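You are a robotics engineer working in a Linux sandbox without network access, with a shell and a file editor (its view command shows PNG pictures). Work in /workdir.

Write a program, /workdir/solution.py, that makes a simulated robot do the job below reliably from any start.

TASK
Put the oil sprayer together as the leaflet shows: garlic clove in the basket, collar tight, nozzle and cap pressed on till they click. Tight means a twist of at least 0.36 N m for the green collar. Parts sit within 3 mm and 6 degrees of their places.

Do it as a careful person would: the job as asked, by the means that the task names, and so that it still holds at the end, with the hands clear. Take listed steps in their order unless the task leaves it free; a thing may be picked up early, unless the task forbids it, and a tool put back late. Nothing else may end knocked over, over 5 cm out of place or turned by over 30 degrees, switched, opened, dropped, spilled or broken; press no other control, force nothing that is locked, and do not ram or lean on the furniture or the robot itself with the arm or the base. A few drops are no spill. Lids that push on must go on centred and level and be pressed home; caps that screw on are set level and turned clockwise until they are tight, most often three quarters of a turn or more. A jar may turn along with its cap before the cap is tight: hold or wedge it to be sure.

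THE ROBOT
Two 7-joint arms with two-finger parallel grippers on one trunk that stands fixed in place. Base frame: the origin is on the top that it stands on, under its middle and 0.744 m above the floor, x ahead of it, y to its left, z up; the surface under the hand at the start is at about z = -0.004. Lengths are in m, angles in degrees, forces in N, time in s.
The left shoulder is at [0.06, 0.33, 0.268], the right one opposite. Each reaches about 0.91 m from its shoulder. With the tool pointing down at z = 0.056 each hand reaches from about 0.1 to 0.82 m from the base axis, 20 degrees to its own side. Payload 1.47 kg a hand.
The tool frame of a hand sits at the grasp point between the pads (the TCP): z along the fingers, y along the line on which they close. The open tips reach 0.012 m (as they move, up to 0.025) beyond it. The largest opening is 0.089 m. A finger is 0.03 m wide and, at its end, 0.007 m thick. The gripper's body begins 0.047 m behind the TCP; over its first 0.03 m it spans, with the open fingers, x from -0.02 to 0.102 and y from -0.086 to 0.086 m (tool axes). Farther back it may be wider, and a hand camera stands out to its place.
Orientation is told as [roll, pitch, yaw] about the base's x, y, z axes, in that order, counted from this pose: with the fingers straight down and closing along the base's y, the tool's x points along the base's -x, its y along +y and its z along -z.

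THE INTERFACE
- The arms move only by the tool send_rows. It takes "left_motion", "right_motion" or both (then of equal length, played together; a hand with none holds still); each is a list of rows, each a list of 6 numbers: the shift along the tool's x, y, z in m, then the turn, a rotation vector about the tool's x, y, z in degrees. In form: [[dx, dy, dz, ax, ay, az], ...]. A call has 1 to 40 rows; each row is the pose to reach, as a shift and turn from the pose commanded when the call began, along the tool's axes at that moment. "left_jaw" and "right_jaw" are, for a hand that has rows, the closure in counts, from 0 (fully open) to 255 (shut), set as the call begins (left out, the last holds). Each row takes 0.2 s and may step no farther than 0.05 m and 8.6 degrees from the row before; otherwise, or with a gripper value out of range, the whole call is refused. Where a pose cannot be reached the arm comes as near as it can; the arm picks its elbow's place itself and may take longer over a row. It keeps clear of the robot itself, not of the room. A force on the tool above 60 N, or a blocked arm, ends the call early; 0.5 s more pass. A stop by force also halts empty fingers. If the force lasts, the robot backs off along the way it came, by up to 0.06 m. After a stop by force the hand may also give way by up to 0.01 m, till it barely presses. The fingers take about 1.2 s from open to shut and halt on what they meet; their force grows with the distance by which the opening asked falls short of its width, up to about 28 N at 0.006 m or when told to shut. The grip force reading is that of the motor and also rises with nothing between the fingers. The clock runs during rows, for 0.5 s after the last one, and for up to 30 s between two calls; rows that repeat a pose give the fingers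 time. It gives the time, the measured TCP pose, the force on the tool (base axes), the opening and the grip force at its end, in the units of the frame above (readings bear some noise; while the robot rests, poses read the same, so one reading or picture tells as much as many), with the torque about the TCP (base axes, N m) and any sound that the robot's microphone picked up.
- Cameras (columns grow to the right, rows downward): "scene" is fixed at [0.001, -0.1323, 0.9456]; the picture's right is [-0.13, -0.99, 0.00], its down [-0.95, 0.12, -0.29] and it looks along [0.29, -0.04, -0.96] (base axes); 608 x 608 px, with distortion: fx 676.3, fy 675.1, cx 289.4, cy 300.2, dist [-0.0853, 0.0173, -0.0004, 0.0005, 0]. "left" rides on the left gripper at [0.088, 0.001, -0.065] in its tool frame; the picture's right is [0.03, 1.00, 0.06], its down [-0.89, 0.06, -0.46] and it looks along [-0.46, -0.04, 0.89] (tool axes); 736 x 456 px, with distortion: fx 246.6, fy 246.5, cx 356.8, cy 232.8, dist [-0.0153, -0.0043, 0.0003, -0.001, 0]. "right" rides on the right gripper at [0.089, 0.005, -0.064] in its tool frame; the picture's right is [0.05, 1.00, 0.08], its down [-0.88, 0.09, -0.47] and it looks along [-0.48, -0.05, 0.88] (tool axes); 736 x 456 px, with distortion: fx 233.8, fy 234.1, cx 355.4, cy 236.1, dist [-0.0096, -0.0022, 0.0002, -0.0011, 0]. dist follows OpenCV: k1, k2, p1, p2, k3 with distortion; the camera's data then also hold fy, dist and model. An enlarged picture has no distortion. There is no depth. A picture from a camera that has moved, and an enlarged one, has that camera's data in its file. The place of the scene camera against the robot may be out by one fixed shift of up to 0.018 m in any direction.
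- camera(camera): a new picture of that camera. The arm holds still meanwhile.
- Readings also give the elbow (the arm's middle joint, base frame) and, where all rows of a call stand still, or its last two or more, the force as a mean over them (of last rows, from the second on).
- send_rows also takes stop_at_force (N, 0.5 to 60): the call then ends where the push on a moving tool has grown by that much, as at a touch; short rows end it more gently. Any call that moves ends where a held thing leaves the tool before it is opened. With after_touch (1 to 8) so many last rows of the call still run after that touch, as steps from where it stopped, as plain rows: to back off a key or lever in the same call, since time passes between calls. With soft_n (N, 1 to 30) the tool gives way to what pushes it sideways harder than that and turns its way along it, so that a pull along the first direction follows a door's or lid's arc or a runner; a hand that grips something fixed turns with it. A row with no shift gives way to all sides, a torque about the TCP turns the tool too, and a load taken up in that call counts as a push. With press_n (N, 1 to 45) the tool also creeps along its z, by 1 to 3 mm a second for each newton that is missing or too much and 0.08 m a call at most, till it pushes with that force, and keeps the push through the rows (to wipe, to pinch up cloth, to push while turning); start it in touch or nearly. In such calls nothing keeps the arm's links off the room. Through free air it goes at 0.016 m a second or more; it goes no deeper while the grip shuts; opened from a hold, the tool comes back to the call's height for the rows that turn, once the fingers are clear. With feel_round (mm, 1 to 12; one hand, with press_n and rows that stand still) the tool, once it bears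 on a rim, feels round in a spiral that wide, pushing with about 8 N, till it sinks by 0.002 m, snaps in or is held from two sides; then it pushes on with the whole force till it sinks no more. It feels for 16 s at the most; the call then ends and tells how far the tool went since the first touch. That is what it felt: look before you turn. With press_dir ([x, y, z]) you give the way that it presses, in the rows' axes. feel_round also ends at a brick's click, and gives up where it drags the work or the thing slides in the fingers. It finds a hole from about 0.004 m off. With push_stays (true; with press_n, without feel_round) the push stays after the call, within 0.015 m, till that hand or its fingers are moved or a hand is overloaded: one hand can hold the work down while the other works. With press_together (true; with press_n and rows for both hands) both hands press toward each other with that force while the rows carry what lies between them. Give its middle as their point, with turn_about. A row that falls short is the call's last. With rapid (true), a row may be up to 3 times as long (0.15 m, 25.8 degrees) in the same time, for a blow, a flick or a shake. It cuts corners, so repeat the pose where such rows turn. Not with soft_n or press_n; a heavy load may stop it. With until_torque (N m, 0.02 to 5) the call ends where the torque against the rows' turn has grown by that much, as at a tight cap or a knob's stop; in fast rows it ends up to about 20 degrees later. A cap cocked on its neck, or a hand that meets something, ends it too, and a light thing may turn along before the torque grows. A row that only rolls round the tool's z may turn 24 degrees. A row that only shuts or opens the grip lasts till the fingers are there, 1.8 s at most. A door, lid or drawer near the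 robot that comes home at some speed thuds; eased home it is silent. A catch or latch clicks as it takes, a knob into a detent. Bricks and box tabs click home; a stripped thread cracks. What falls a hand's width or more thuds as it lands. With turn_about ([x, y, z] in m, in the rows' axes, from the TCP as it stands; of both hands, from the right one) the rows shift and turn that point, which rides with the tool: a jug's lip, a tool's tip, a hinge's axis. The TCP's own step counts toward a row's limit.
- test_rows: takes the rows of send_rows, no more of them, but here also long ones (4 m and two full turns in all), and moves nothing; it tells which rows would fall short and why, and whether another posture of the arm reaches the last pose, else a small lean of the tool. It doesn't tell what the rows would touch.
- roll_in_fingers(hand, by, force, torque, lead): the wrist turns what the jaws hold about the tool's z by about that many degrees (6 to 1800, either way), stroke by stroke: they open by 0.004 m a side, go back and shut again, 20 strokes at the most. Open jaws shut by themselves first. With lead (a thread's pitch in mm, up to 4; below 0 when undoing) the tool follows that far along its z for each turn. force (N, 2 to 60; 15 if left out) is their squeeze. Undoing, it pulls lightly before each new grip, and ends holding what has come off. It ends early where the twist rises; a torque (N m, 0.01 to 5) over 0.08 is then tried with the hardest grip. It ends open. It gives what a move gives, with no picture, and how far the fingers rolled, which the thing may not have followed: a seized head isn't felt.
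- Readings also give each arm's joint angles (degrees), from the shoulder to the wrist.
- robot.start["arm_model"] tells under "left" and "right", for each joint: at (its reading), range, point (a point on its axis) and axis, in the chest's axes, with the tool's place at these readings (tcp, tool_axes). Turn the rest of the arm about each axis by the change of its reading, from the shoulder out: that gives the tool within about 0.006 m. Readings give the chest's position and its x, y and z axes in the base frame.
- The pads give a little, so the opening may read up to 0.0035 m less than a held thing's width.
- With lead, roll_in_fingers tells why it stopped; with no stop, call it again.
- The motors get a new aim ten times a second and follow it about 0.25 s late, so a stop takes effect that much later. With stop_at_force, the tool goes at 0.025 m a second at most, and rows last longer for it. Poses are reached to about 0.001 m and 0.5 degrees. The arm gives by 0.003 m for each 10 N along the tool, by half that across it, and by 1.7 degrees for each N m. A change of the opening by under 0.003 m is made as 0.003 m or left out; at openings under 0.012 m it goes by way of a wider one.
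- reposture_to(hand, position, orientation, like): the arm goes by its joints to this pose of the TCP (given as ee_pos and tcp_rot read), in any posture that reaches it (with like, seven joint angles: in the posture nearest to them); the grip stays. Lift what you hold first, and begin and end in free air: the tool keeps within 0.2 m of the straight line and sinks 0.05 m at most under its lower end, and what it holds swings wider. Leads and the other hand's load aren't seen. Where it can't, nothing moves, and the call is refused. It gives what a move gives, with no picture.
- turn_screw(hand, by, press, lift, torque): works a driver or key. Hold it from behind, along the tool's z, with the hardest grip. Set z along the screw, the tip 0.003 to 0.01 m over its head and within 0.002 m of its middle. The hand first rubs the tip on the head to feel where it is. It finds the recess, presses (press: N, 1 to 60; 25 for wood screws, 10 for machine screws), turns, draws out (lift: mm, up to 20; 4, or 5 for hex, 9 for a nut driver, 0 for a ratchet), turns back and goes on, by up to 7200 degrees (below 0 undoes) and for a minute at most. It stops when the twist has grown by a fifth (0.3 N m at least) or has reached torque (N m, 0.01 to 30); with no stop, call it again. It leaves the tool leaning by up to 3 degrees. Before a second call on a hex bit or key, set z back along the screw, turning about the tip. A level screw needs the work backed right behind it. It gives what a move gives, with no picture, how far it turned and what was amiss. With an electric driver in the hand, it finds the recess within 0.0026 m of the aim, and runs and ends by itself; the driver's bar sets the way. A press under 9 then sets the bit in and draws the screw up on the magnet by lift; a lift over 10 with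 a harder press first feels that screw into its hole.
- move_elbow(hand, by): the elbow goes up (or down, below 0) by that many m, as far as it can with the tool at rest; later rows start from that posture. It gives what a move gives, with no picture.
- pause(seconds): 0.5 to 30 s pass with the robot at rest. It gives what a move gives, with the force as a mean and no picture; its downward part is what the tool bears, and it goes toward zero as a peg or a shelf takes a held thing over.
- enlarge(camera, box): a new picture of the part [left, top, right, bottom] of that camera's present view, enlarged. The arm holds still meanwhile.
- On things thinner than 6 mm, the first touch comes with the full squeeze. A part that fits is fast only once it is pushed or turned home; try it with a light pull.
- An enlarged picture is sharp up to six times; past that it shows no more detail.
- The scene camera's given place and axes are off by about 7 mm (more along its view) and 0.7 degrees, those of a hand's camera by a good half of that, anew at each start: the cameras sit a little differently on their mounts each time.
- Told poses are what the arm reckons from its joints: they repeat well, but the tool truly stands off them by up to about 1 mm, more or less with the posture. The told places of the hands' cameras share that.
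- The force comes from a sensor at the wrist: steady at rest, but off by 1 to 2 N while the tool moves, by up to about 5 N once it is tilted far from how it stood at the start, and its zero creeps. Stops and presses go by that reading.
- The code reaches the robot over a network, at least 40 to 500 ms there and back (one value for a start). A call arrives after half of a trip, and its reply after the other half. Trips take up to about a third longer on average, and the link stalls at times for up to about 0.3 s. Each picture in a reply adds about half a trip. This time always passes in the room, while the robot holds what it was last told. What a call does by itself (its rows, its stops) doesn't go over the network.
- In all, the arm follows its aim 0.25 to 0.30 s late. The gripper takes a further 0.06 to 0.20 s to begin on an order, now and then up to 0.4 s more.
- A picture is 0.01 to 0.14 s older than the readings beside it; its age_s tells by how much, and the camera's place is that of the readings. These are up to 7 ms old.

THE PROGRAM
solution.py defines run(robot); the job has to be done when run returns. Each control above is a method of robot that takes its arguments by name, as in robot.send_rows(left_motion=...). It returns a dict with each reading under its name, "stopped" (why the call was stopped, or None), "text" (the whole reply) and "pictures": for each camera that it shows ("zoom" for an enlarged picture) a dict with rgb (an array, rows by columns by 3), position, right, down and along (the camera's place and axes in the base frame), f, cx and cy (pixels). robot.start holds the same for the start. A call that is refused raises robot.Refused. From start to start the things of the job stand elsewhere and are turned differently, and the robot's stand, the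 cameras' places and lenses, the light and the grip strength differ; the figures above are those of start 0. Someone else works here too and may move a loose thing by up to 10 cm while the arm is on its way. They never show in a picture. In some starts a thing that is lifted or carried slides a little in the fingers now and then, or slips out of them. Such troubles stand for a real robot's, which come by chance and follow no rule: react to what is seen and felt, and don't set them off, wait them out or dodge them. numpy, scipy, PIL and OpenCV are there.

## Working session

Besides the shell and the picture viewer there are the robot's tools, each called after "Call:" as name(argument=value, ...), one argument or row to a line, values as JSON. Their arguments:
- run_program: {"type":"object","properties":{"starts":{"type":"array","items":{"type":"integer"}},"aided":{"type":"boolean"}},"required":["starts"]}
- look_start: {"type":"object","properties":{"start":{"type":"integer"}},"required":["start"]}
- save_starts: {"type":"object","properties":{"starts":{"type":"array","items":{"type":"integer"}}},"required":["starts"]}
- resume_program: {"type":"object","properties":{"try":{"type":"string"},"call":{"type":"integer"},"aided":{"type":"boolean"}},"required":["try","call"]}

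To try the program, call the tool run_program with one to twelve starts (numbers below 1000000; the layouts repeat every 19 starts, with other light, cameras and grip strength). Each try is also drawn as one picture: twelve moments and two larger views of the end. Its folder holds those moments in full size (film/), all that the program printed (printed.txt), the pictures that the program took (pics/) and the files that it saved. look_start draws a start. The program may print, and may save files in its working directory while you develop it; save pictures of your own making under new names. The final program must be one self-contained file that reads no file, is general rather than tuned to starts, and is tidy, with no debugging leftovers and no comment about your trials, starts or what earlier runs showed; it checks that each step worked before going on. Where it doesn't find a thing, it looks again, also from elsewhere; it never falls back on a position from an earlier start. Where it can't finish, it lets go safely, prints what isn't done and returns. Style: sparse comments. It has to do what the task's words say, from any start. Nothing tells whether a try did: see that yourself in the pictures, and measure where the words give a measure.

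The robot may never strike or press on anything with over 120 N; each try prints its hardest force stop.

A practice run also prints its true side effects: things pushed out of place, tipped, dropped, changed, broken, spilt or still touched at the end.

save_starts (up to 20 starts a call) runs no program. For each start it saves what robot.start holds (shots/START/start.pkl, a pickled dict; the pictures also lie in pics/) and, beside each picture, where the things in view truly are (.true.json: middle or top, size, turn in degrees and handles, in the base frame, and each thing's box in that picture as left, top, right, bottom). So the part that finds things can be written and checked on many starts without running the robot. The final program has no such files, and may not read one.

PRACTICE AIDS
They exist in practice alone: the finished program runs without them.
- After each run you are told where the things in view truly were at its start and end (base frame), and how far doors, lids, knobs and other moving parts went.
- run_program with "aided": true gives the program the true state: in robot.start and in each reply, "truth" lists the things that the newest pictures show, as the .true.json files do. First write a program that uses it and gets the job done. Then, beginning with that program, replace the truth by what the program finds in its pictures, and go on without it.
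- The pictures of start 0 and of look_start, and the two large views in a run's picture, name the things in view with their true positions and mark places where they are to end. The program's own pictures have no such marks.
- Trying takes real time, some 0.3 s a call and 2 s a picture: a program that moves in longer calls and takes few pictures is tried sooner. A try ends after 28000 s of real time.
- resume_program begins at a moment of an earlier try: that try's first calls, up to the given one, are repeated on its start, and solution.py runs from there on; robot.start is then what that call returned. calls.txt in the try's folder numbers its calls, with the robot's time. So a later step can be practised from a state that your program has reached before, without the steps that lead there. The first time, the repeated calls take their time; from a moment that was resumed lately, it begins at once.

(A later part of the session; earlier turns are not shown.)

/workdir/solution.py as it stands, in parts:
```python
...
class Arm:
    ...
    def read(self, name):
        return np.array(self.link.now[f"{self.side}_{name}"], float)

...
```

```bash
cd /workdir && cat src/d_scene.py dev/build.py dev/wrap.py dev/sum.sh dev/nt.sh dev/lg.sh
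```

```text
from c_part import *

AREA = np.array([[0.08, -0.78], [0.62, 0.30]])
TILES = [np.array([x, y]) for x in np.arange(0.13, 0.56, 0.064) for y in np.arange(-0.72, 0.2, 0.064)]
# Tilts at which the parts come to rest when they fall over.
FALLEN = {"bottle": [90], "basket": [88], "seal": [180], "pump": [73, 120], "collar": [90, 180],
          "nozzle": [90, 180], "cap": [90, 180]}


def edge_agreement(views, levels, cell):
    """How well the pictures' edges agree when they are laid on a plane at each of the levels."""
    shape, layers = tuple(np.round((AREA[1] - AREA[0]) / cell).astype(int)), []
    pictures = [np.dstack([cv2.GaussianBlur(view.rgb, (0, 0), 1.2), 255 * view.open_mask()]) for view in views]
    for level in levels:
        total, (own, count) = np.zeros(shape + (6,), np.float32), np.zeros((2,) + shape, np.float32)
        for view, picture in zip(views, pictures):
            flat = view.flatten(picture, np.r_[AREA[0], level], cell, shape)
            tones, seen = tone(flat[..., :3]), cv2.erode(flat[..., 3], None) == 255
            slope = np.dstack([cv2.Sobel(tones, -1, *d, scale=0.35) for d in ((1, 0), (0, 1))])
            power = np.einsum("ijk,ijk->ij", slope, slope)
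            gain = seen / (power + 0.15 ** 2)
            total += slope * np.sqrt(gain)[..., None]
            own += power * gain
            count += seen
        layers.append(cv2.blur((np.sum(total ** 2, 2) - own) / (count * (count - 1) + 4), (3, 3)))
    return np.array(layers)


def raised_edges(views, table, cell=0.002):
    """Points of edges above the table, but for those that edges farther along the lines of sight explain."""
    levels = table + np.arange(0, 0.125, 0.003)
    agreement = edge_agreement(views, levels, cell)
    best, level = agreement.max(0), levels[agreement.argmax(0)]
    raised = (level > table + 0.008) & (best > 0.42) & (best > agreement[:2].max(0) + 0.15)
    raised = ndimage.binary_propagation(raised & (best > 0.56), mask=raised) & (best > 0.9 * cv2.dilate(best, None))
    tops = np.column_stack([AREA[0] + cell * np.argwhere(raised), level[raised]])
    lead = np.zeros(len(tops))
    for view in views:
        sight = (tops - view.origin)[:, None]
        line = view.origin + sight / sight[..., 2:] * (levels - view.origin[2])[:, None]
        x, y, z = np.moveaxis((line - np.r_[AREA[0], table]) / [cell, cell, 0.003], 2, 0)
        rivals = ndimage.map_coordinates(agreement, [z, x, y], order=1) * (levels < tops[:, 2:] - 0.02)
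        lead += view.shows(tops, 0.0025) * (0.55 * best[raised] - rivals.max(1))
    return tops[cKDTree(tops[lead > 0]).query(tops)[0] < 0.012]


def leaflet_faces(features, table):
    """Points on the leaflets that lean back along the table's far side."""
    lean = np.tan(np.radians(25))
    x, y, z = (features - table * UP)[(features[:, 2] > table + 0.03) & (features[:, 0] > 0.35)].T
    front, points = x - lean * z, [np.zeros((0, 3))]
    for at in np.arange(*AREA[:, 1], 0.008) if len(x) > 30 else ():
        near = np.argsort(np.abs(y - at))[:30]
        heights = np.r_[0.003, 0.01:0.28:0.01]
        points.append(np.column_stack([np.median(front[near]) + lean * heights, 0 * heights + at, table + heights]))
    return np.vstack(points)


def columns(tops, table):
    """The points, each with others below it down to the table."""
    points = np.vstack([tops - drop * UP for drop in np.arange(0, 0.35, 0.015)])
    return points[points[:, 2] > table]


def robot_posts():
    circle = np.array([toward(heading) for heading in range(-120, 121, 8)])
    return np.vstack([[x, y, 0.33] + radius * circle
                      for x, y, radius in ((0.06, -0.33, 0.063), (0.06, 0.33, 0.063), (0.0, -0.014, 0.07))])


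def leaning(tilt, heading):
    return turn("yz", [tilt, heading])[:, 2]


def directions(tilts, step):
    return [leaning(tilt, heading) for tilt in tilts
            for heading in np.arange(0, 359, 360 / max(1, round(360 / step * np.sin(np.radians(tilt)))))]


class Scene:
    """Where the parts and the other things are."""

    def __init__(self):
        self.table = self.white = None
        self.scale = 1.0
        self.parts = {}
        self.guesses = {}  # likely places of the parts that have been disturbed
        self.stack = ["bottle"]
        self.tight = False
        self.site = None  # where the bottle is to stand
        self.fixtures = self.felt = np.zeros((0, 3))

    def cloud(self, without=()):
        return np.vstack([self.fixtures, self.felt] + [part.skin(0.005) for part in self.others(*without)])

    def others(self, *names):
        return [part for name, part in self.parts.items() if name not in names]

    def group(self, name):
        return self.stack if name in self.stack else [name]

    def update(self, part):
        """Notes where a part is; what is assembled moves as one."""
        self.parts[part.name] = part
        for other in map(self.parts.get, self.group(part.name)):
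            self.parts[other.name] = other.moved((part.middle - other.middle) * [1, 1, 0])

    def add(self, part):
        self.stack.append(part.name)
        self.update(part)

    def resting(self, name, spot, axis, scale=None):
        part = Part(name, scale or self.scale, axis=axis)
        return part.moved(np.r_[spot[:2] - part.middle[:2], self.table - part.lowest])

    def judge(self, part, views, others=(), shaded=False):
        """How well edges and colour bear the part out; from about 0.3 on it is there."""
        low, high = np.array(COLOURS[part.name]).T
        seen = colour(part, views, others) - self.white
        off = np.maximum(np.maximum(low - seen, seen - high) - shaded * np.array([0.08, 0.12, 1]), 0)
        return match(part, views, np.zeros((1, 3)), others)[0] - off @ [1.5, 1.5, 0.5]

    def peaks(self, name, views, spots, axes, lifts=(0,), cell=0.002, scale=None):
        """The best poses of a part on the table round the spots, best first."""
        shifts, found = grid(0.032, cell), []
        for spot in spots:
            poses = [self.resting(name, spot, axis, scale).moved(lift * UP) for axis in axes for lift in lifts]
            spacing = (2 * poses[0].radius + poses[0].height) / 14
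            scores = np.array([match(pose, views, shifts, (), cell, spacing) for pose in poses])
            best = scores.max(0).reshape(round(len(shifts) ** 0.5), -1)
            for i in np.flatnonzero((best == ndimage.maximum_filter(best, round(0.026 / cell))) & (best > 0.05)):
                found.append((best.flat[i], poses[scores[:, i].argmax()].moved(shifts[i])))
        return sorted(found, key=first, reverse=True)

    def measure(self, views, features):
        """Takes the light's colour, the table's height and the size of the parts from the first pictures."""
        seen = shades(np.vstack([view.rgb[::8, ::8].reshape(-1, 3) for view in views]))
        self.white = np.median(seen[seen[:, 2] >= np.percentile(seen[:, 2], 70)], 0)
        low = features[features[:, 2] < 0.02, 2]
        self.table = np.median(low[np.abs(low - np.median(low)) < 0.005])
        tall = [peak for name in ("basket", "bottle") for scale in (0.92, 0.96, 1.0, 1.04, 1.08)
                for peak in self.peaks(name, views, TILES, [UP], cell=0.004, scale=scale)[:1]]
        sized = [fit(part, views, freedoms([0.003, 0.003, 0.0003], growth=0.03), reach=0.003) for _, part in tall]
        self.scale = max(sized, key=lambda part: self.judge(part, views)).scale

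    def candidates(self, name, views):
        axes = [toward(heading) for heading in range(0, 180, 36)] if name == "clove" else [UP]
        lifts = (0, 0.005) if name in ("pump", "basket") else (0,)
        scale, growth = (1.0, 0.05) if name == "washer" else (self.scale, 0.003)
        play = freedoms([0.002, 0.002, 0.0015], [0, 0, 20], growth)
        peaks = self.peaks(name, views, TILES, axes, lifts, scale=scale)[:8 if name in ("clove", "nozzle") else 3]
        parts = [fit(part, views, play, part.middle) for _, part in peaks]
        return [(self.judge(part, views), part) for part in parts]

    def fallen(self, name, views):
        """Where the part may lie if it has fallen over."""
        step = 10 if Part(name).height > 0.1 else 15 if name == "pump" else 30
        peaks = []
        for _, part in self.peaks(name, views, TILES, directions([0] + FALLEN[name], step), cell=0.004):
            if len(peaks) < 12 and all(np.linalg.norm(part.middle - other.middle) > 0.02 for other in peaks):
                peaks.append(part)
        return [self.any_pose(part, views) for part in sorted(peaks, key=lambda part: -self.judge(part, views))[:4]]

    def any_pose(self, part, views):
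        """The score and the pose of the part near its supposed place, however it lies or leans there."""
        name, spot, found = part.name, [part.middle], []
        for tilt in [0] + FALLEN[name]:
            for _, start in self.peaks(name, views, spot, directions([tilt], 10))[:1]:
                play = freedoms([0.002, 0.002, 0.001], [1, 1, 10])
                found += [(0, fit(start.moved(0, turn("z", by)), views, play, start.middle)) for by in (0, 180)]
        for _, start in self.peaks(name, views, spot, directions(range(10, 180, 16), 16), (0, 0.008), 0.004)[:2]:
            found.append((-0.03, fit(start, views, freedoms([0.003] * 3, [8] * 3), start.middle, reach=0.003)))
        return max(((bias + self.judge(pose, views) - 0.4 * max(roughness(pose, views) - 0.35, 0), pose)
                    for bias, pose in found), key=first, default=(0, part))

    def undisturbed(self, score, part):
        before = self.parts.get(part.name, part)
        return score > 0.32 and part.name not in self.guesses and np.linalg.norm(part.middle - before.middle) < 0.006

    def survey(self, views, features):
        """Finds the bottle and the loose parts anew; a washer that looks like the clove is told apart."""
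        if self.table is None:
            self.measure(views, features)
        names = [name for name in SECTIONS if name not in self.stack[1:]]
        candidates, found = [], {}
        for name in names:
            upright = self.candidates(name, views)
            loose = name in FALLEN and len(self.group(name)) == 1
            if loose and not any(self.undisturbed(*candidate) for candidate in upright):
                self.guesses[name] = []
                upright += self.fallen(name, views)
            candidates += upright
        for score, part in sorted(candidates, key=first, reverse=True):
            guesses = self.guesses.get(part.name, [])
            taken = any(np.linalg.norm((part.middle - other.middle)[:2]) < 0.6 * (part.radius + other.radius)
                        for other in [*found.values(), *guesses])
            if not taken and score > {"clove": 0.2, "washer": 0.36}.get(part.name, 0.22):
                found.setdefault(part.name, part)
                guesses.append(part)
        for name in names:
            if name in found:
                self.update(found[name])
            elif len(self.group(name)) == 1:
                self.parts.pop(name, None)
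        tops = raised_edges(views, self.table)
        for part in self.parts.values():
            tops = tops[cKDTree(part.skin(0.003)[:, :2]).query(tops[:, :2])[0] > 0.008]
        tops[tops[:, 2] > self.table + 0.07, 2] += 0.02
        self.fixtures = np.vstack([columns(np.vstack([tops, robot_posts()]), self.table),
                                   leaflet_faces(features, self.table)])

    def locate(self, poses, shifts, views, play, others=(), pivot=None):
        """The part as the pictures show it near the poses, of which the first is the likeliest, and its score."""
        scores = np.array([match(pose, views, shifts, others) for pose in poses])
        starts = [poses[i].moved(shifts[scores[i].argmax()]) for i in np.argsort(-scores.max(1))[:6]]
        parts = [fit(start, views, play, pivot, others) for start in poses[:1] + starts]
        scores = np.array([self.judge(part, views, others, shaded=True) for part in parts])
        best = np.argmax(scores - [0.3 * np.linalg.norm(part.axis - poses[0].axis) for part in parts])
        return parts[best], scores[best]

    def locate_held(self, part, view):
        """A held part may have slid along the fingers or tipped; one held by a thin rim also sideways."""
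        position, axes, gap = view.hand
        pivot = position + axes[:, 2] * (tip_reach(gap) - 0.006)
        thin, soft = part.name in ("basket", "seal"), part.name in ("clove", "seal")
        poses = [part.moved(0, Rotation.from_rotvec(axes @ [roll, pitch, 0], degrees=True).as_matrix(), pivot)
                 for roll in ((0, -4, 4) if thin else (0,)) for pitch in (0, -2, 2, -5, 5, -9, 9, -14, 14)]
        sideways = 4 if thin else 1
        shifts = np.mgrid[0:1, -sideways:sideways + 1, -9:10].reshape(3, -1).T * 0.001 @ axes.T
        play = freedoms([0.0005, 0.001, 0.002], [2 if thin else 0.3, 2, 0.3], 0.02 if soft else 0.003, axes)
        return self.locate(poses, shifts, [view], play, pivot=pivot)
import re,sys,glob
def build():
    out=[]
    for f in sorted(glob.glob('/workdir/src/[a-z]_*.py')):
        out.append(re.sub(r'^from [a-z]_\w+ import \*\n+','',open(f).read()).rstrip('\n'))
    return '\n\n\n'.join(out)+'\n'
if __name__=='__main__':
    s=build()
    if len(sys.argv)>1: s+='\n\n'+open('/workdir/dev/wrap.py').read()+''.join('\n'+open(f).read() for f in sys.argv[2:])
    open('/workdir/solution.py','w').write(s); print(s.count('\n'),'lines')
import pickle,time,sys,traceback,warnings; warnings.simplefilter('ignore')
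np.set_printoptions(precision=4,suppress=True,linewidth=200)
FULL=dict(zip(('garlic oil bottle','infuser basket','peeled garlic clove','blue seal','white pump','green collar','green nozzle','steel cap'),STEPS))
def brief(r,h='right'):
    std=('stopped','text','clock','truth','pictures','chest position','chest axes','stops so far')
    ex={k[:60]:str(v)[:200] for k,v in r.items() if k not in std and not k.startswith(('left_','right_','stopped in')) and 'joints allow' not in k}
    f=lambda v,m=1,d=1:' '.join(f'{x*m:.{d}f}' for x in v)
    st=(r['stopped'] or '').split('; the commanded')[0].replace('the force on the tool changed by as much as was asked','touch').replace('stopped in ','').replace('the torque grew by the amount asked','TQ').replace(' (right hand)','')
    return f"{r['clock']} {h[0]} [{f(r[h+'_ee_pos'],1000)}] [{f(r[h+'_tcp_rot'])}] F[{f(r[h+'_contact_force'])}] T[{f(r[h+'_wrist_torque'],1,2)}] g{r[h+'_finger_gap']*1000:.1f} q[{f(r[h+'_joint angles'],1,0)}] {st} {ex or ''}"
Link0=Link
class Link(Link0):
    n=0; watch=None
    def __init__(s,robot):
        super().__init__(robot); s.truth={}; s.up(robot.start); s.log=open('log.txt','w'); s.t0=time.time()
    def up(s,r):
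        for t in r.get('truth',[]): s.truth[FULL.get(t['name'],t['name'])]=t
    def call(s,name,**a):
        t1=time.time()
        if s.n>1500 or t1-s.t0>4500: raise RuntimeError('budget')
        try: r=super().call(name,**a)
        except Failed as e: print('REFUSED',e,file=s.log,flush=True); raise
        s.n+=1; s.up(r)
        h='left' if 'left_motion' in a or a.get('hand')=='left' else 'right'
        t=s.truth.get(s.watch)
        print(s.n,'(%.1f)'%(time.time()-t1),name[:4],brief(r,h) if 'right_ee_pos' in r else r['text'][:150].replace('\n',' ') if name=='test_rows' else '','%s %s y%s t%s'%(s.watch,' '.join('%.0f'%(x*1000) for x in t['centre']),t['yaw'],t['tilt']) if t else '',file=s.log,flush=True)
        return r
Eye0=Eye
class Eye(Eye0):
    shots=[]
    def picture(s,middle,zoom):
        v=super().picture(middle,zoom); L=s.arm.link
        o,A=v.told; pic=dict(position=o,right=A[:,0],down=A[:,1],along=A[:,2],f=v.f,cx=v.middle[0]+.5,cy=v.middle[1]+.5)
        s.shots.append(dict(tag='%s %s'%(L.watch,sys._getframe(2).f_code.co_name),n=L.n,p=v.hand[0],R=v.hand[1],gap=v.hand[2],truth=dict(L.truth),pic=pic,mount=s.mount))
        return v
def mm(v): return '['+' '.join('%.1f'%(x*1000) for x in np.ravel(v))+']'
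class DevJob(Job):
    scenes=[]
    def say(s,*a): print('#',s.link.n,*a,file=s.link.log,flush=True); print(s.link.n,'%ds'%(time.time()-s.link.t0),*a,file=NOTES,flush=True)
    def err(s,p):
        t=s.link.truth.get(p.name); A=turn('z',angles_of(s.right.axes)[0])
        return '%s k%.3f tilt %.1f'%(p.name,p.scale,p.tilt)+(' (%s) err%s'%(t['tilt'],mm((p.middle-t['centre'])@A)) if t else ' at'+mm(p.middle))
    def note(s,kind,*a):
        o=[]
        for i,x in enumerate(a):
            if isinstance(x,Part): o.append(s.err(x) if not i else 'moved'+mm((a[0].top-x.top)@turn('z',angles_of(s.right.axes)[0])))
            elif isinstance(x,Option): o.append('%s h%.0f p%.0f g%.0f s%.0f%s'%(mm(x.position),wrap(x.heading),x.pitch,x.gap*1e3,x.swing,' D'*x.direct))
            elif isinstance(x,float): o.append('%.4g'%x)
            else: o.append(str(x))
        s.say(kind,*o)
    def persist(s,step,*a):
        s.link.watch=a[0] if a else 'collar' if 'tight' in step.__name__ else 'bottle'
        def wrapped(*a):
            s.say('STEP',step.__name__,*a); s.scenes.append((s.link.n,step.__name__,a,s.dump()))
            try: return step(*a)
            except Failed as e: s.say('TROUBLE',e); raise
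        super().persist(wrapped,*a)
    def dump(s):
        d=dict(vars(s.scene)); d['stack']=list(d['stack']); d['parts']={n:(p.name,p.scale,p.foot,p.axis) for n,p in d['parts'].items()}; d['mount']=s.eye.mount; d['guesses']={n:[(p.name,p.scale,p.foot,p.axis) for p in g] for n,g in d['guesses'].items()}; return d
    def survey(s):
        super().survey(); T=s.link.truth
        s.say('SURVEY table %.4f k %.3f'%(s.scene.table,s.scene.scale),'true %.4f %.3f'%(T['bottle']['foot_top_z'][0],max(T['bottle']['size'])/.118) if 'bottle' in T else '','missing',[n for n in STEPS if n not in s.scene.parts],*[s.err(p) for p in s.scene.parts.values() if p.name in T and p.name not in s.scene.stack[1:] and (np.linalg.norm(p.middle-T[p.name]['centre'])>.003 or not standing(p))])
    def result(s):
        T=s.link.truth
        if 'bottle' not in T: return s.say('END',s.link.heard,s.link.now['clock'])
        b=T['bottle']; k=max(b['size'])/.118; o=[]
        for n in list(STEPS)[1:]:
            t=T[n]; e=np.r_[np.subtract(t['centre'],b['centre'])[:2],t['foot_top_z'][0]-b['foot_top_z'][0]-k*.001*dict(collar=108,clove=16).get(n,STEPS[n].seat)]
            o.append('%s%s t%s%s'%(n[:3],mm(e),t['tilt'],' BAD' if np.linalg.norm(e)>(.012 if n=='clove' else .0028) or (n!='clove' and t['tilt']>4) else ''))
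        s.say('END',*o,s.link.heard,s.link.now['clock'])
run0=run
def run(robot):
    global NOTES
    NOTES=open('notes.txt','w'); J=[]
    def make(robot): J.append(DevJob(robot)); return J[0]
    try: run0(robot,make); J[0].result()
    except Exception: print(traceback.format_exc(),file=NOTES,flush=True)
    finally:
        pickle.dump((Eye.shots,{k:v for k,v in robot.start.items() if k!='pictures'},{k:v for k,v in robot.start['pictures']['right'].items() if k!='rgb'}),open('out.pkl','wb'))
        pickle.dump(DevJob.scenes,open('scenes.pkl','wb')); print(' '*3000)
#!/bin/bash
# sum.sh 030
for d in /workdir/runs/$1_*; do echo "== ${d##*start}: $(grep -E "TROUBLE|END|Error" $d/notes.txt | sed -E 's/ [0-9]+s TROUBLE the/:/; s/\[[^]]*\] t[0-9]+//g' | cut -c1-120 | tr '\n' '|')"; done
#!/bin/bash
# nt.sh run from to
awk -v a=${2:-0} -v b=${3:-9999} '$1+0>=a && $1+0<=b' /workdir/runs/$1/notes.txt | sed -E 's/ k[01]\.[0-9]+//g; s/ [0-9]+s / /' | cut -c1-${4:-170}
#!/bin/bash
# lg.sh run from to
awk -v a=$2 -v b=$3 '{n=($1=="#")?$2:$1} n+0>=a && n+0<=b' /workdir/runs/$1/log.txt | grep -vE "^[0-9]+ \([0-9.]+\) (enla|test)" | sed -E "s/ T\[[^]]*\]//; ${5:-s/ q\[[^]]*\]//}; s/ \([0-9.]+\) send [0-9.]+//" | cut -c1-${4:-200}
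```

```bash
cd /workdir && python dev/build.py dev && python -c "import ast;ast.parse(open('solution.py').read())"
```

```text
1761 lines
```

Call:
run_program(
  starts=[82,83,84,85,86,87,88,89,90,94,95,96],
  aided=true,
)

```text
start 82: the program ran to its end; ended at 608 s after 319 calls; force stops 0; side effects: none; picture: runs/032_start82/film.png
truly, at the start (base frame, m): garlic oil bottle middle [0.206, -0.14, 0.05], turned 159.0 degrees; infuser basket middle [0.395, -0.058, 0.045], turned -47.0 degrees; peeled garlic clove middle [0.287, -0.217, -0.001], turned 54.0 degrees; blue seal middle [0.242, 0.0, -0.003], turned -109.0 degrees; white pump middle [0.229, -0.251, 0.027], turned -98.0 degrees; green collar middle [0.314, -0.381, 0.007], turned 97.0 degrees; green nozzle middle [0.35, -0.319, 0.0], turned -61.0 degrees; steel cap middle [0.2, -0.341, 0.011], turned 99.0 degrees; threaded spindle middle [0.39, 0.034, 0.043], turned 65.0 degrees; oil sprayer leaflet middle [0.528, -0.237, 0.13], turned -95.0 degrees; pump holder middle [0.324, -0.093, 0.003], turned -95.0 degrees; spindle holder middle [0.39, 0.034, 0.006], turned -115.0 degrees; black thumb nut middle [0.318, 0.073, 0.0], turned 79.0 degrees; bronze washer middle [0.248, 0.063, -0.006], turned -103.0 degrees; bronze press head middle [0.274, 0.144, 0.005], turned 81.0 degrees; red hand grip middle [0.372, 0.146, -0.002], turned -80.0 degrees
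truly, at the end (base frame, m): garlic oil bottle middle [0.207, -0.138, 0.05], turned 157.0 degrees; infuser basket middle [0.208, -0.138, 0.058], turned -47.0 degrees; peeled garlic clove middle [0.207, -0.137, 0.016], turned 67.0 degrees; blue seal middle [0.208, -0.139, 0.111], turned -109.0 degrees; white pump middle [0.208, -0.138, 0.111], turned -100.0 degrees; green collar middle [0.207, -0.138, 0.114], turned 134.0 degrees; green nozzle middle [0.208, -0.138, 0.146], turned -62.0 degrees; steel cap middle [0.207, -0.138, 0.142], turned 100.0 degrees; threaded spindle middle [0.39, 0.034, 0.043], turned 65.0 degrees; black thumb nut middle [0.318, 0.073, 0.0], turned 79.0 degrees; spindle holder middle [0.39, 0.034, 0.006], turned -115.0 degrees; bronze press head middle [0.274, 0.144, 0.005], turned 81.0 degrees; gas ring leaflet middle [0.46, -0.706, 0.13], turned -98.0 degrees; red hand grip middle [0.372, 0.146, -0.002], turned -80.0 degrees; bronze washer middle [0.248, 0.063, -0.006], turned -103.0 degrees; pump holder middle [0.324, -0.093, 0.003], turned -95.0 degrees

start 83: the program ran to its end; ended at 857 s after 387 calls; force stops 0; side effects: none; picture: runs/032_start83/film.png
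truly, at the start (base frame, m): garlic oil bottle middle [0.296, -0.433, 0.051], turned 162.0 degrees; infuser basket middle [0.353, -0.513, 0.046], turned -16.0 degrees; peeled garlic clove middle [0.361, -0.334, -0.001], turned 31.0 degrees; blue seal middle [0.375, -0.238, -0.002], turned 27.0 degrees; white pump middle [0.185, -0.36, 0.028], turned -18.0 degrees; green collar middle [0.229, -0.587, 0.008], turned -175.0 degrees; green nozzle middle [0.258, -0.375, 0.001], turned -144.0 degrees; steel cap middle [0.229, -0.463, 0.012], turned 64.0 degrees; oil sprayer leaflet middle [0.521, -0.34, 0.131], turned -86.0 degrees; threaded spindle middle [0.318, -0.095, 0.052], turned 80.0 degrees; pump holder middle [0.298, -0.245, 0.02], turned -81.0 degrees; pasta press leaflet middle [0.486, 0.108, 0.131], turned -86.0 degrees; spindle holder middle [0.318, -0.095, 0.008], turned -100.0 degrees; red hand grip middle [0.3, 0.018, -0.001], turned -101.0 degrees; black thumb nut middle [0.242, -0.076, 0.001], turned 94.0 degrees; bronze press head middle [0.2, 0.001, 0.007], turned 94.0 degrees
truly, at the end (base frame, m): garlic oil bottle middle [0.221, -0.16, 0.051], turned -140.0 degrees; infuser basket middle [0.221, -0.16, 0.06], turned -18.0 degrees; peeled garlic clove middle [0.22, -0.158, 0.017], turned 51.0 degrees; blue seal middle [0.222, -0.16, 0.113], turned -76.0 degrees; white pump middle [0.221, -0.159, 0.114], turned -21.0 degrees; green collar middle [0.221, -0.16, 0.116], turned -89.0 degrees; green nozzle middle [0.221, -0.159, 0.149], turned -109.0 degrees; steel cap middle [0.221, -0.16, 0.145], turned 63.0 degrees; pasta press leaflet middle [0.486, 0.108, 0.131], turned -86.0 degrees; pasta press stand middle [0.266, 0.153, 0.036], turned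 -79.0 degrees; threaded spindle middle [0.318, -0.095, 0.052], turned 80.0 degrees; red hand grip middle [0.3, 0.018, -0.001], turned -101.0 degrees; bronze press head middle [0.2, 0.001, 0.007], turned 94.0 degrees; spindle holder middle [0.318, -0.095, 0.008], turned -100.0 degrees; black thumb nut middle [0.242, -0.076, 0.001], turned 94.0 degrees; oil sprayer leaflet middle [0.521, -0.34, 0.131], turned -86.0 degrees

start 84: the program ran to its end; ended at 654 s after 317 calls; force stops 1, the hardest at 60 N; side effects: none; picture: runs/032_start84/film.png
truly, at the start (base frame, m): garlic oil bottle middle [0.382, -0.486, 0.062], turned -31.0 degrees; infuser basket middle [0.383, -0.33, 0.056], turned -113.0 degrees; peeled garlic clove middle [0.239, -0.189, 0.006], turned -20.0 degrees; blue seal middle [0.21, -0.293, 0.005], turned -28.0 degrees; white pump middle [0.383, -0.207, 0.037], turned 121.0 degrees; green collar middle [0.219, -0.464, 0.016], turned -170.0 degrees; green nozzle middle [0.284, -0.413, 0.008], turned 157.0 degrees; steel cap middle [0.345, -0.408, 0.02], turned -28.0 degrees; threaded spindle middle [0.362, -0.128, 0.058], turned 90.0 degrees; pasta press leaflet middle [0.522, 0.076, 0.131], turned -89.0 degrees; spindle holder middle [0.362, -0.128, 0.015], turned -90.0 degrees; red hand grip middle [0.345, 0.0, 0.006], turned -118.0 degrees; bronze press head middle [0.258, -0.021, 0.014], turned 128.0 degrees; black thumb nut middle [0.286, -0.141, 0.008], turned 141.0 degrees; pasta press stand middle [0.323, 0.136, 0.043], turned -92.0 degrees; bronze washer middle [0.219, -0.113, 0.001], turned -69.0 degrees
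truly, at the end (base frame, m): garlic oil bottle middle [0.282, -0.399, 0.062], turned -32.0 degrees; infuser basket middle [0.282, -0.399, 0.071], turned -122.0 degrees; peeled garlic clove middle [0.283, -0.396, 0.026], turned -37.0 degrees; blue seal middle [0.282, -0.399, 0.128], turned -28.0 degrees; white pump middle [0.282, -0.398, 0.129], turned 48.0 degrees; green collar middle [0.282, -0.399, 0.132], turned -48.0 degrees; green nozzle middle [0.282, -0.398, 0.167], turned -177.0 degrees; steel cap middle [0.282, -0.399, 0.163], turned -28.0 degrees; pasta press stand middle [0.323, 0.136, 0.043], turned -92.0 degrees; pasta press leaflet middle [0.522, 0.076, 0.131], turned -89.0 degrees; red hand grip middle [0.345, 0.0, 0.006], turned -118.0 degrees; bronze press head middle [0.258, -0.021, 0.014], turned 128.0 degrees; threaded spindle middle [0.362, -0.128, 0.058], turned 90.0 degrees; oil sprayer leaflet middle [0.532, -0.374, 0.131], turned -89.0 degrees; spindle holder middle [0.362, -0.128, 0.015], turned -90.0 degrees; fettuccine die middle [0.269, 0.277, 0.007], turned -77.0 degrees

start 85: the program ran to its end; ended at 753 s after 410 calls; force stops 0; side effects: none; picture: runs/032_start85/film.png
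truly, at the start (base frame, m): garlic oil bottle middle [0.328, -0.412, 0.051], turned -98.0 degrees; infuser basket middle [0.423, -0.208, 0.045], turned 165.0 degrees; peeled garlic clove middle [0.332, -0.485, 0.0], turned -20.0 degrees; blue seal middle [0.255, -0.213, -0.002], turned -114.0 degrees; white pump middle [0.217, -0.407, 0.028], turned -154.0 degrees; green collar middle [0.185, -0.56, 0.009], turned -107.0 degrees; green nozzle middle [0.317, -0.354, 0.001], turned 35.0 degrees; steel cap middle [0.37, -0.591, 0.012], turned -92.0 degrees; threaded spindle middle [0.398, -0.102, 0.052], turned 97.0 degrees; spindle holder middle [0.398, -0.102, 0.009], turned -83.0 degrees; bronze press head middle [0.332, 0.01, 0.008], turned 78.0 degrees; red hand grip middle [0.42, 0.002, 0.001], turned -70.0 degrees; black thumb nut middle [0.328, -0.094, 0.002], turned 41.0 degrees; pasta press leaflet middle [0.6, 0.062, 0.128], turned -96.0 degrees; bronze washer middle [0.274, -0.083, -0.004], turned -117.0 degrees; pasta press stand middle [0.393, 0.15, 0.033], turned -95.0 degrees
truly, at the end (base frame, m): garlic oil bottle middle [0.206, -0.138, 0.051], turned -35.0 degrees; infuser basket middle [0.206, -0.138, 0.059], turned -167.0 degrees; peeled garlic clove middle [0.205, -0.139, 0.017], turned 54.0 degrees; blue seal middle [0.206, -0.138, 0.11], turned -114.0 degrees; white pump middle [0.206, -0.138, 0.111], turned -155.0 degrees; green collar middle [0.206, -0.138, 0.114], turned -149.0 degrees; green nozzle middle [0.206, -0.138, 0.145], turned 85.0 degrees; steel cap middle [0.206, -0.138, 0.142], turned -84.0 degrees; bronze press head middle [0.332, 0.01, 0.008], turned 78.0 degrees; pasta press stand middle [0.393, 0.15, 0.033], turned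 -95.0 degrees; threaded spindle middle [0.398, -0.102, 0.052], turned 97.0 degrees; red hand grip middle [0.42, 0.002, 0.001], turned -70.0 degrees; black thumb nut middle [0.328, -0.094, 0.002], turned 41.0 degrees; bronze washer middle [0.274, -0.083, -0.004], turned -117.0 degrees; oil sprayer leaflet middle [0.554, -0.385, 0.128], turned -96.0 degrees; spindle holder middle [0.398, -0.102, 0.009], turned -83.0 degrees

start 86: the program ran to its end; ended at 728 s after 345 calls; force stops 0; side effects: none; picture: runs/032_start86/film.png
truly, at the start (base frame, m): garlic oil bottle middle [0.283, -0.261, 0.052], turned -98.0 degrees; infuser basket middle [0.393, -0.099, 0.047], turned 76.0 degrees; peeled garlic clove middle [0.439, -0.119, 0.003], turned -175.0 degrees; blue seal middle [0.284, -0.09, 0.001], turned 16.0 degrees; white pump middle [0.355, -0.357, 0.03], turned -85.0 degrees; green collar middle [0.388, -0.416, 0.011], turned -38.0 degrees; green nozzle middle [0.254, -0.433, 0.004], turned 123.0 degrees; steel cap middle [0.233, -0.345, 0.014], turned -38.0 degrees; threaded spindle middle [0.418, -0.036, 0.055], turned 84.0 degrees; oil sprayer leaflet middle [0.548, -0.335, 0.119], turned -95.0 degrees; black thumb nut middle [0.348, -0.039, 0.005], turned 90.0 degrees; gas ring leaflet middle [0.533, -0.766, 0.119], turned -96.0 degrees; spindle holder middle [0.418, -0.036, 0.012], turned -96.0 degrees; bronze washer middle [0.292, -0.029, -0.002], turned -92.0 degrees; bronze press head middle [0.349, 0.059, 0.011], turned 96.0 degrees; red hand grip middle [0.436, 0.058, 0.003], turned -113.0 degrees
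truly, at the end (base frame, m): garlic oil bottle middle [0.28, -0.26, 0.052], turned -99.0 degrees; infuser basket middle [0.281, -0.26, 0.06], turned 74.0 degrees; blue seal middle [0.28, -0.26, 0.11], turned -17.0 degrees; white pump middle [0.28, -0.26, 0.111], turned -70.0 degrees; green collar middle [0.28, -0.26, 0.114], turned 51.0 degrees; green nozzle middle [0.28, -0.26, 0.144], turned 127.0 degrees; steel cap middle [0.28, -0.26, 0.141], turned -38.0 degrees; threaded spindle middle [0.418, -0.036, 0.055], turned 84.0 degrees; bronze press head middle [0.349, 0.059, 0.011], turned 96.0 degrees; pasta press stand middle [0.394, 0.198, 0.037], turned -60.0 degrees; red hand grip middle [0.436, 0.058, 0.003], turned -113.0 degrees; black thumb nut middle [0.348, -0.039, 0.005], turned 90.0 degrees; bronze washer middle [0.292, -0.029, -0.002], turned -92.0 degrees; spindle holder middle [0.418, -0.036, 0.012], turned -96.0 degrees; pasta press leaflet middle [0.591, 0.122, 0.119], turned -97.0 degrees; oil sprayer leaflet middle [0.548, -0.335, 0.119], turned -95.0 degrees

start 87: the program ran to its end; ended at 436 s after 243 calls; force stops 0; side effects: none; picture: runs/032_start87/film.png
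truly, at the start (base frame, m): garlic oil bottle middle [0.267, -0.328, 0.053], turned 148.0 degrees; infuser basket middle [0.264, -0.175, 0.048], turned -137.0 degrees; peeled garlic clove middle [0.422, -0.298, 0.003], turned 91.0 degrees; blue seal middle [0.403, -0.388, 0.001], turned -140.0 degrees; white pump middle [0.373, -0.311, 0.03], turned 25.0 degrees; green collar middle [0.397, -0.527, 0.012], turned 87.0 degrees; green nozzle middle [0.301, -0.067, 0.004], turned -169.0 degrees; steel cap middle [0.286, -0.415, 0.015], turned -102.0 degrees; threaded spindle middle [0.392, -0.045, 0.049], turned 82.0 degrees; spindle holder middle [0.392, -0.045, 0.01], turned -98.0 degrees; black thumb nut middle [0.332, 0.006, 0.004], turned 134.0 degrees; red hand grip middle [0.39, 0.058, 0.003], turned -75.0 degrees; bronze press head middle [0.303, 0.065, 0.01], turned 102.0 degrees; bronze washer middle [0.27, -0.003, -0.001], turned -91.0 degrees; pump holder middle [0.353, -0.19, 0.007], turned -96.0 degrees; pasta press leaflet middle [0.581, 0.147, 0.135], turned -90.0 degrees
truly, at the end (base frame, m): garlic oil bottle middle [0.269, -0.324, 0.053], turned 146.0 degrees; infuser basket middle [0.269, -0.324, 0.061], turned -169.0 degrees; peeled garlic clove middle [0.269, -0.325, 0.02], turned 113.0 degrees; blue seal middle [0.27, -0.323, 0.112], turned -141.0 degrees; white pump middle [0.27, -0.324, 0.113], turned 24.0 degrees; green collar middle [0.269, -0.324, 0.115], turned -149.0 degrees; green nozzle middle [0.27, -0.324, 0.146], turned -168.0 degrees; steel cap middle [0.269, -0.324, 0.143], turned -102.0 degrees; threaded spindle middle [0.392, -0.045, 0.049], turned 82.0 degrees; bronze press head middle [0.303, 0.065, 0.01], turned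 102.0 degrees; black thumb nut middle [0.332, 0.006, 0.004], turned 134.0 degrees; red hand grip middle [0.39, 0.058, 0.003], turned -75.0 degrees; pasta press stand middle [0.35, 0.201, 0.039], turned -76.0 degrees; bronze washer middle [0.27, -0.003, -0.001], turned -91.0 degrees; spindle holder middle [0.392, -0.045, 0.01], turned -98.0 degrees; pasta press leaflet middle [0.581, 0.147, 0.135], turned -90.0 degrees

start 88: the program ran to its end; ended at 525 s after 282 calls; force stops 0; side effects: none; picture: runs/032_start88/film.png
truly, at the start (base frame, m): garlic oil bottle middle [0.365, -0.325, 0.06], turned 61.0 degrees; infuser basket middle [0.253, -0.125, 0.054], turned -166.0 degrees; peeled garlic clove middle [0.265, -0.494, 0.006], turned -15.0 degrees; blue seal middle [0.245, -0.31, 0.004], turned -122.0 degrees; white pump middle [0.392, -0.418, 0.036], turned -84.0 degrees; green collar middle [0.45, -0.458, 0.015], turned -97.0 degrees; green nozzle middle [0.288, -0.452, 0.007], turned 94.0 degrees; steel cap middle [0.437, -0.291, 0.019], turned 123.0 degrees; threaded spindle middle [0.407, -0.04, 0.051], turned 111.0 degrees; spindle holder middle [0.407, -0.04, 0.013], turned -69.0 degrees; black thumb nut middle [0.311, -0.076, 0.007], turned 100.0 degrees; bronze washer middle [0.308, -0.026, 0.001], turned -139.0 degrees; red hand grip middle [0.376, 0.044, 0.005], turned -99.0 degrees; pump holder middle [0.362, -0.19, 0.01], turned -71.0 degrees; bronze press head middle [0.286, 0.034, 0.012], turned 85.0 degrees; pasta press leaflet middle [0.549, 0.139, 0.132], turned -85.0 degrees
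truly, at the end (base frame, m): garlic oil bottle middle [0.301, -0.38, 0.06], turned 59.0 degrees; infuser basket middle [0.301, -0.379, 0.069], turned 132.0 degrees; peeled garlic clove middle [0.301, -0.377, 0.025], turned -5.0 degrees; blue seal middle [0.301, -0.379, 0.124], turned -144.0 degrees; white pump middle [0.301, -0.379, 0.125], turned -86.0 degrees; green collar middle [0.301, -0.38, 0.127], turned -167.0 degrees; green nozzle middle [0.301, -0.379, 0.161], turned 93.0 degrees; steel cap middle [0.301, -0.38, 0.157], turned 153.0 degrees; threaded spindle middle [0.407, -0.04, 0.051], turned 111.0 degrees; pasta press stand middle [0.333, 0.168, 0.041], turned -63.0 degrees; bronze press head middle [0.286, 0.034, 0.012], turned 85.0 degrees; red hand grip middle [0.376, 0.044, 0.005], turned -99.0 degrees; bronze washer middle [0.308, -0.026, 0.001], turned -139.0 degrees; pasta press leaflet middle [0.549, 0.139, 0.132], turned -85.0 degrees; spindle holder middle [0.407, -0.04, 0.013], turned -69.0 degrees; black thumb nut middle [0.311, -0.076, 0.007], turned 100.0 degrees

start 89: the program ran to its end; ended at 718 s after 366 calls; force stops 0; side effects: none; picture: runs/032_start89/film.png
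truly, at the start (base frame, m): garlic oil bottle middle [0.21, -0.275, 0.052], turned 2.0 degrees; infuser basket middle [0.372, -0.152, 0.047], turned 156.0 degrees; peeled garlic clove middle [0.303, -0.41, -0.001], turned 133.0 degrees; blue seal middle [0.213, -0.133, -0.003], turned -64.0 degrees; white pump middle [0.232, -0.371, 0.028], turned 8.0 degrees; green collar middle [0.351, -0.333, 0.008], turned -100.0 degrees; green nozzle middle [0.209, -0.438, 0.0], turned 78.0 degrees; steel cap middle [0.295, -0.487, 0.012], turned -55.0 degrees; threaded spindle middle [0.365, -0.04, 0.049], turned 78.0 degrees; spindle holder middle [0.365, -0.04, 0.007], turned -102.0 degrees; pasta press leaflet middle [0.523, 0.125, 0.119], turned -92.0 degrees; red hand grip middle [0.338, 0.054, -0.001], turned -114.0 degrees; black thumb nut middle [0.26, -0.008, 0.0], turned 80.0 degrees; bronze washer middle [0.223, -0.05, -0.006], turned -97.0 degrees; pump holder middle [0.293, -0.191, 0.003], turned -92.0 degrees; bronze press head middle [0.226, 0.053, 0.006], turned 88.0 degrees
truly, at the end (base frame, m): garlic oil bottle middle [0.183, -0.113, 0.052], turned 1.0 degrees; infuser basket middle [0.182, -0.113, 0.061], turned 155.0 degrees; peeled garlic clove middle [0.183, -0.116, 0.017], turned -133.0 degrees; blue seal middle [0.182, -0.113, 0.115], turned -136.0 degrees; white pump middle [0.182, -0.113, 0.116], turned 7.0 degrees; green collar middle [0.183, -0.113, 0.119], turned -134.0 degrees; green nozzle middle [0.182, -0.113, 0.152], turned 88.0 degrees; steel cap middle [0.183, -0.113, 0.148], turned 35.0 degrees; threaded spindle middle [0.365, -0.04, 0.049], turned 78.0 degrees; red hand grip middle [0.338, 0.054, -0.001], turned -114.0 degrees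; pasta press leaflet middle [0.523, 0.125, 0.119], turned -92.0 degrees; bronze press head middle [0.226, 0.053, 0.006], turned 88.0 degrees; pasta press stand middle [0.282, 0.202, 0.031], turned -103.0 degrees; black thumb nut middle [0.26, -0.008, 0.0], turned 80.0 degrees; spindle holder middle [0.365, -0.04, 0.007], turned -102.0 degrees; bronze washer middle [0.223, -0.05, -0.006], turned -97.0 degrees

start 90: the program ran to its end; ended at 587 s after 290 calls; force stops 0; side effects: none; picture: runs/032_start90/film.png
truly, at the start (base frame, m): garlic oil bottle middle [0.245, -0.177, 0.057], turned -150.0 degrees; infuser basket middle [0.388, -0.252, 0.052], turned -16.0 degrees; peeled garlic clove middle [0.356, -0.474, 0.004], turned 178.0 degrees; blue seal middle [0.385, -0.315, 0.003], turned -56.0 degrees; white pump middle [0.234, -0.073, 0.033], turned -39.0 degrees; green collar middle [0.286, -0.352, 0.013], turned -94.0 degrees; green nozzle middle [0.226, -0.367, 0.006], turned -156.0 degrees; steel cap middle [0.202, -0.444, 0.017], turned -106.0 degrees; threaded spindle middle [0.373, 0.003, 0.052], turned 103.0 degrees; spindle holder middle [0.373, 0.003, 0.012], turned -77.0 degrees; black thumb nut middle [0.297, -0.017, 0.006], turned 108.0 degrees; oil sprayer leaflet middle [0.526, -0.3, 0.129], turned -96.0 degrees; pump holder middle [0.336, -0.144, 0.008], turned -97.0 degrees; bronze washer middle [0.245, 0.013, -0.001], turned -95.0 degrees; bronze press head middle [0.287, 0.084, 0.011], turned 92.0 degrees; red hand grip middle [0.413, 0.093, 0.004], turned -75.0 degrees
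truly, at the end (base frame, m): garlic oil bottle middle [0.241, -0.174, 0.057], turned -152.0 degrees; infuser basket middle [0.241, -0.174, 0.066], turned -17.0 degrees; peeled garlic clove middle [0.242, -0.174, 0.023], turned -136.0 degrees; blue seal middle [0.241, -0.174, 0.12], turned 52.0 degrees; white pump middle [0.241, -0.174, 0.121], turned -40.0 degrees; green collar middle [0.241, -0.174, 0.123], turned 106.0 degrees; green nozzle middle [0.241, -0.174, 0.156], turned -157.0 degrees; steel cap middle [0.241, -0.174, 0.152], turned -106.0 degrees; threaded spindle middle [0.373, 0.003, 0.052], turned 103.0 degrees; bronze press head middle [0.287, 0.084, 0.011], turned 92.0 degrees; spindle holder middle [0.373, 0.003, 0.012], turned -77.0 degrees; red hand grip middle [0.413, 0.093, 0.004], turned -75.0 degrees; black thumb nut middle [0.297, -0.017, 0.006], turned 108.0 degrees; pasta press stand middle [0.326, 0.223, 0.039], turned -91.0 degrees; bronze washer middle [0.245, 0.013, -0.001], turned -95.0 degrees; pasta press leaflet middle [0.572, 0.142, 0.129], turned -95.0 degrees

start 94: the program ran to its end; ended at 634 s after 344 calls; force stops 1, the hardest at 60 N; side effects: none; picture: runs/032_start94/film.png
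truly, at the start (base frame, m): garlic oil bottle middle [0.404, -0.522, 0.057], turned -87.0 degrees; infuser basket middle [0.452, -0.314, 0.052], turned -39.0 degrees; peeled garlic clove middle [0.499, -0.41, 0.005], turned 120.0 degrees; blue seal middle [0.463, -0.151, 0.004], turned 73.0 degrees; white pump middle [0.475, -0.223, 0.034], turned 97.0 degrees; green collar middle [0.27, -0.485, 0.014], turned 130.0 degrees; green nozzle middle [0.317, -0.429, 0.007], turned 77.0 degrees; steel cap middle [0.271, -0.346, 0.018], turned -90.0 degrees; threaded spindle middle [0.43, -0.053, 0.053], turned 109.0 degrees; spindle holder middle [0.43, -0.053, 0.013], turned -71.0 degrees; pasta press leaflet middle [0.569, 0.158, 0.123], turned -84.0 degrees; red hand grip middle [0.401, 0.057, 0.006], turned -62.0 degrees; black thumb nut middle [0.324, -0.013, 0.007], turned 73.0 degrees; bronze press head middle [0.287, 0.04, 0.012], turned 96.0 degrees; pump holder middle [0.378, -0.18, 0.009], turned -71.0 degrees; bronze washer middle [0.287, -0.058, 0.001], turned -74.0 degrees
truly, at the end (base frame, m): garlic oil bottle middle [0.402, -0.399, 0.057], turned -78.0 degrees; infuser basket middle [0.402, -0.399, 0.066], turned -41.0 degrees; blue seal middle [0.402, -0.399, 0.119], turned 72.0 degrees; white pump middle [0.402, -0.399, 0.12], turned 96.0 degrees; green collar middle [0.402, -0.399, 0.122], turned 89.0 degrees; green nozzle middle [0.402, -0.399, 0.154], turned 92.0 degrees; steel cap middle [0.402, -0.399, 0.151], turned -90.0 degrees; white piston middle [0.234, 0.396, 0.013], turned -44.0 degrees; fettuccine die middle [0.282, 0.335, 0.006], turned -43.0 degrees; pasta press stand middle [0.333, 0.162, 0.042], turned -46.0 degrees; oil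 sprayer leaflet middle [0.619, -0.289, 0.123], turned -84.0 degrees; gas ring leaflet middle [0.648, -0.742, 0.123], turned -75.0 degrees

start 95: the program ran to its end; ended at 594 s after 295 calls; force stops 0; side effects: none; picture: runs/032_start95/film.png
truly, at the start (base frame, m): garlic oil bottle middle [0.246, -0.009, 0.055], turned 112.0 degrees; infuser basket middle [0.225, -0.135, 0.049], turned 9.0 degrees; peeled garlic clove middle [0.364, -0.38, 0.003], turned -146.0 degrees; blue seal middle [0.25, -0.31, 0.001], turned -92.0 degrees; white pump middle [0.308, -0.199, 0.031], turned -4.0 degrees; green collar middle [0.332, -0.261, 0.012], turned 171.0 degrees; green nozzle middle [0.44, 0.006, 0.004], turned 148.0 degrees; steel cap middle [0.2, -0.405, 0.015], turned -159.0 degrees; threaded spindle middle [0.403, 0.063, 0.054], turned 116.0 degrees; spindle holder middle [0.403, 0.063, 0.011], turned -64.0 degrees; pasta press leaflet middle [0.569, 0.204, 0.12], turned -89.0 degrees; black thumb nut middle [0.326, 0.05, 0.005], turned 100.0 degrees; red hand grip middle [0.378, 0.15, 0.003], turned -95.0 degrees; pump holder middle [0.372, -0.103, 0.007], turned -113.0 degrees; oil sprayer leaflet middle [0.54, -0.242, 0.12], turned -95.0 degrees; bronze press head middle [0.269, 0.141, 0.01], turned 96.0 degrees
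truly, at the end (base frame, m): garlic oil bottle middle [0.284, -0.401, 0.055], turned 110.0 degrees; infuser basket middle [0.284, -0.4, 0.063], turned 0.0 degrees; peeled garlic clove middle [0.285, -0.4, 0.021], turned -107.0 degrees; white pump middle [0.284, -0.4, 0.117], turned -51.0 degrees; green collar middle [0.284, -0.401, 0.119], turned -77.0 degrees; green nozzle middle [0.284, -0.4, 0.152], turned 48.0 degrees; steel cap middle [0.284, -0.401, 0.148], turned -159.0 degrees; threaded spindle middle [0.403, 0.063, 0.054], turned 116.0 degrees; black thumb nut middle [0.326, 0.05, 0.005], turned 100.0 degrees; spindle holder middle [0.403, 0.063, 0.011], turned -64.0 degrees; bronze press head middle [0.269, 0.141, 0.01], turned 96.0 degrees; gas ring leaflet middle [0.48, -0.672, 0.12], turned -96.0 degrees; red hand grip middle [0.378, 0.15, 0.003], turned -95.0 degrees; bronze washer middle [0.219, 0.057, -0.002], turned -116.0 degrees; pasta press stand middle [0.337, 0.285, 0.037], turned -95.0 degrees; pump holder middle [0.372, -0.103, 0.007], turned -113.0 degrees

start 96: the program ran to its end; ended at 678 s after 324 calls; force stops 0; side effects: none; picture: runs/032_start96/film.png
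truly, at the start (base frame, m): garlic oil bottle middle [0.225, -0.156, 0.052], turned -124.0 degrees; infuser basket middle [0.402, -0.119, 0.047], turned 106.0 degrees; peeled garlic clove middle [0.286, -0.246, 0.003], turned 137.0 degrees; blue seal middle [0.405, -0.044, 0.002], turned -99.0 degrees; white pump middle [0.357, -0.356, 0.03], turned 167.0 degrees; green collar middle [0.344, -0.192, 0.011], turned 172.0 degrees; green nozzle middle [0.263, -0.332, 0.004], turned 124.0 degrees; steel cap middle [0.359, -0.275, 0.015], turned -104.0 degrees; gas ring leaflet middle [0.485, -0.666, 0.135], turned -96.0 degrees; threaded spindle middle [0.377, 0.038, 0.053], turned 47.0 degrees; oil sprayer leaflet middle [0.54, -0.218, 0.135], turned -93.0 degrees; spindle holder middle [0.377, 0.038, 0.012], turned -133.0 degrees; pump holder middle [0.29, -0.092, 0.007], turned -74.0 degrees; pasta press leaflet middle [0.565, 0.232, 0.135], turned -93.0 degrees; red hand grip middle [0.375, 0.137, 0.003], turned -55.0 degrees; black thumb nut middle [0.281, 0.051, 0.005], turned 93.0 degrees
truly, at the end (base frame, m): garlic oil bottle middle [0.226, -0.157, 0.052], turned -126.0 degrees; infuser basket middle [0.226, -0.156, 0.06], turned 114.0 degrees; peeled garlic clove middle [0.225, -0.158, 0.02], turned -166.0 degrees; blue seal middle [0.226, -0.156, 0.11], turned -122.0 degrees; white pump middle [0.226, -0.156, 0.11], turned 165.0 degrees; green collar middle [0.226, -0.157, 0.113], turned -75.0 degrees; green nozzle middle [0.226, -0.156, 0.143], turned 123.0 degrees; steel cap middle [0.226, -0.157, 0.14], turned -106.0 degrees; gas ring leaflet middle [0.485, -0.666, 0.135], turned -96.0 degrees; fettuccine die middle [0.325, 0.452, 0.004],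 turned -54.0 degrees; white piston middle [0.315, 0.539, 0.011], turned -115.0 degrees; pasta press stand middle [0.294, 0.269, 0.036], turned -94.0 degrees; pasta press leaflet middle [0.565, 0.232, 0.135], turned -93.0 degrees; oil sprayer leaflet middle [0.54, -0.218, 0.135], turned -93.0 degrees
```

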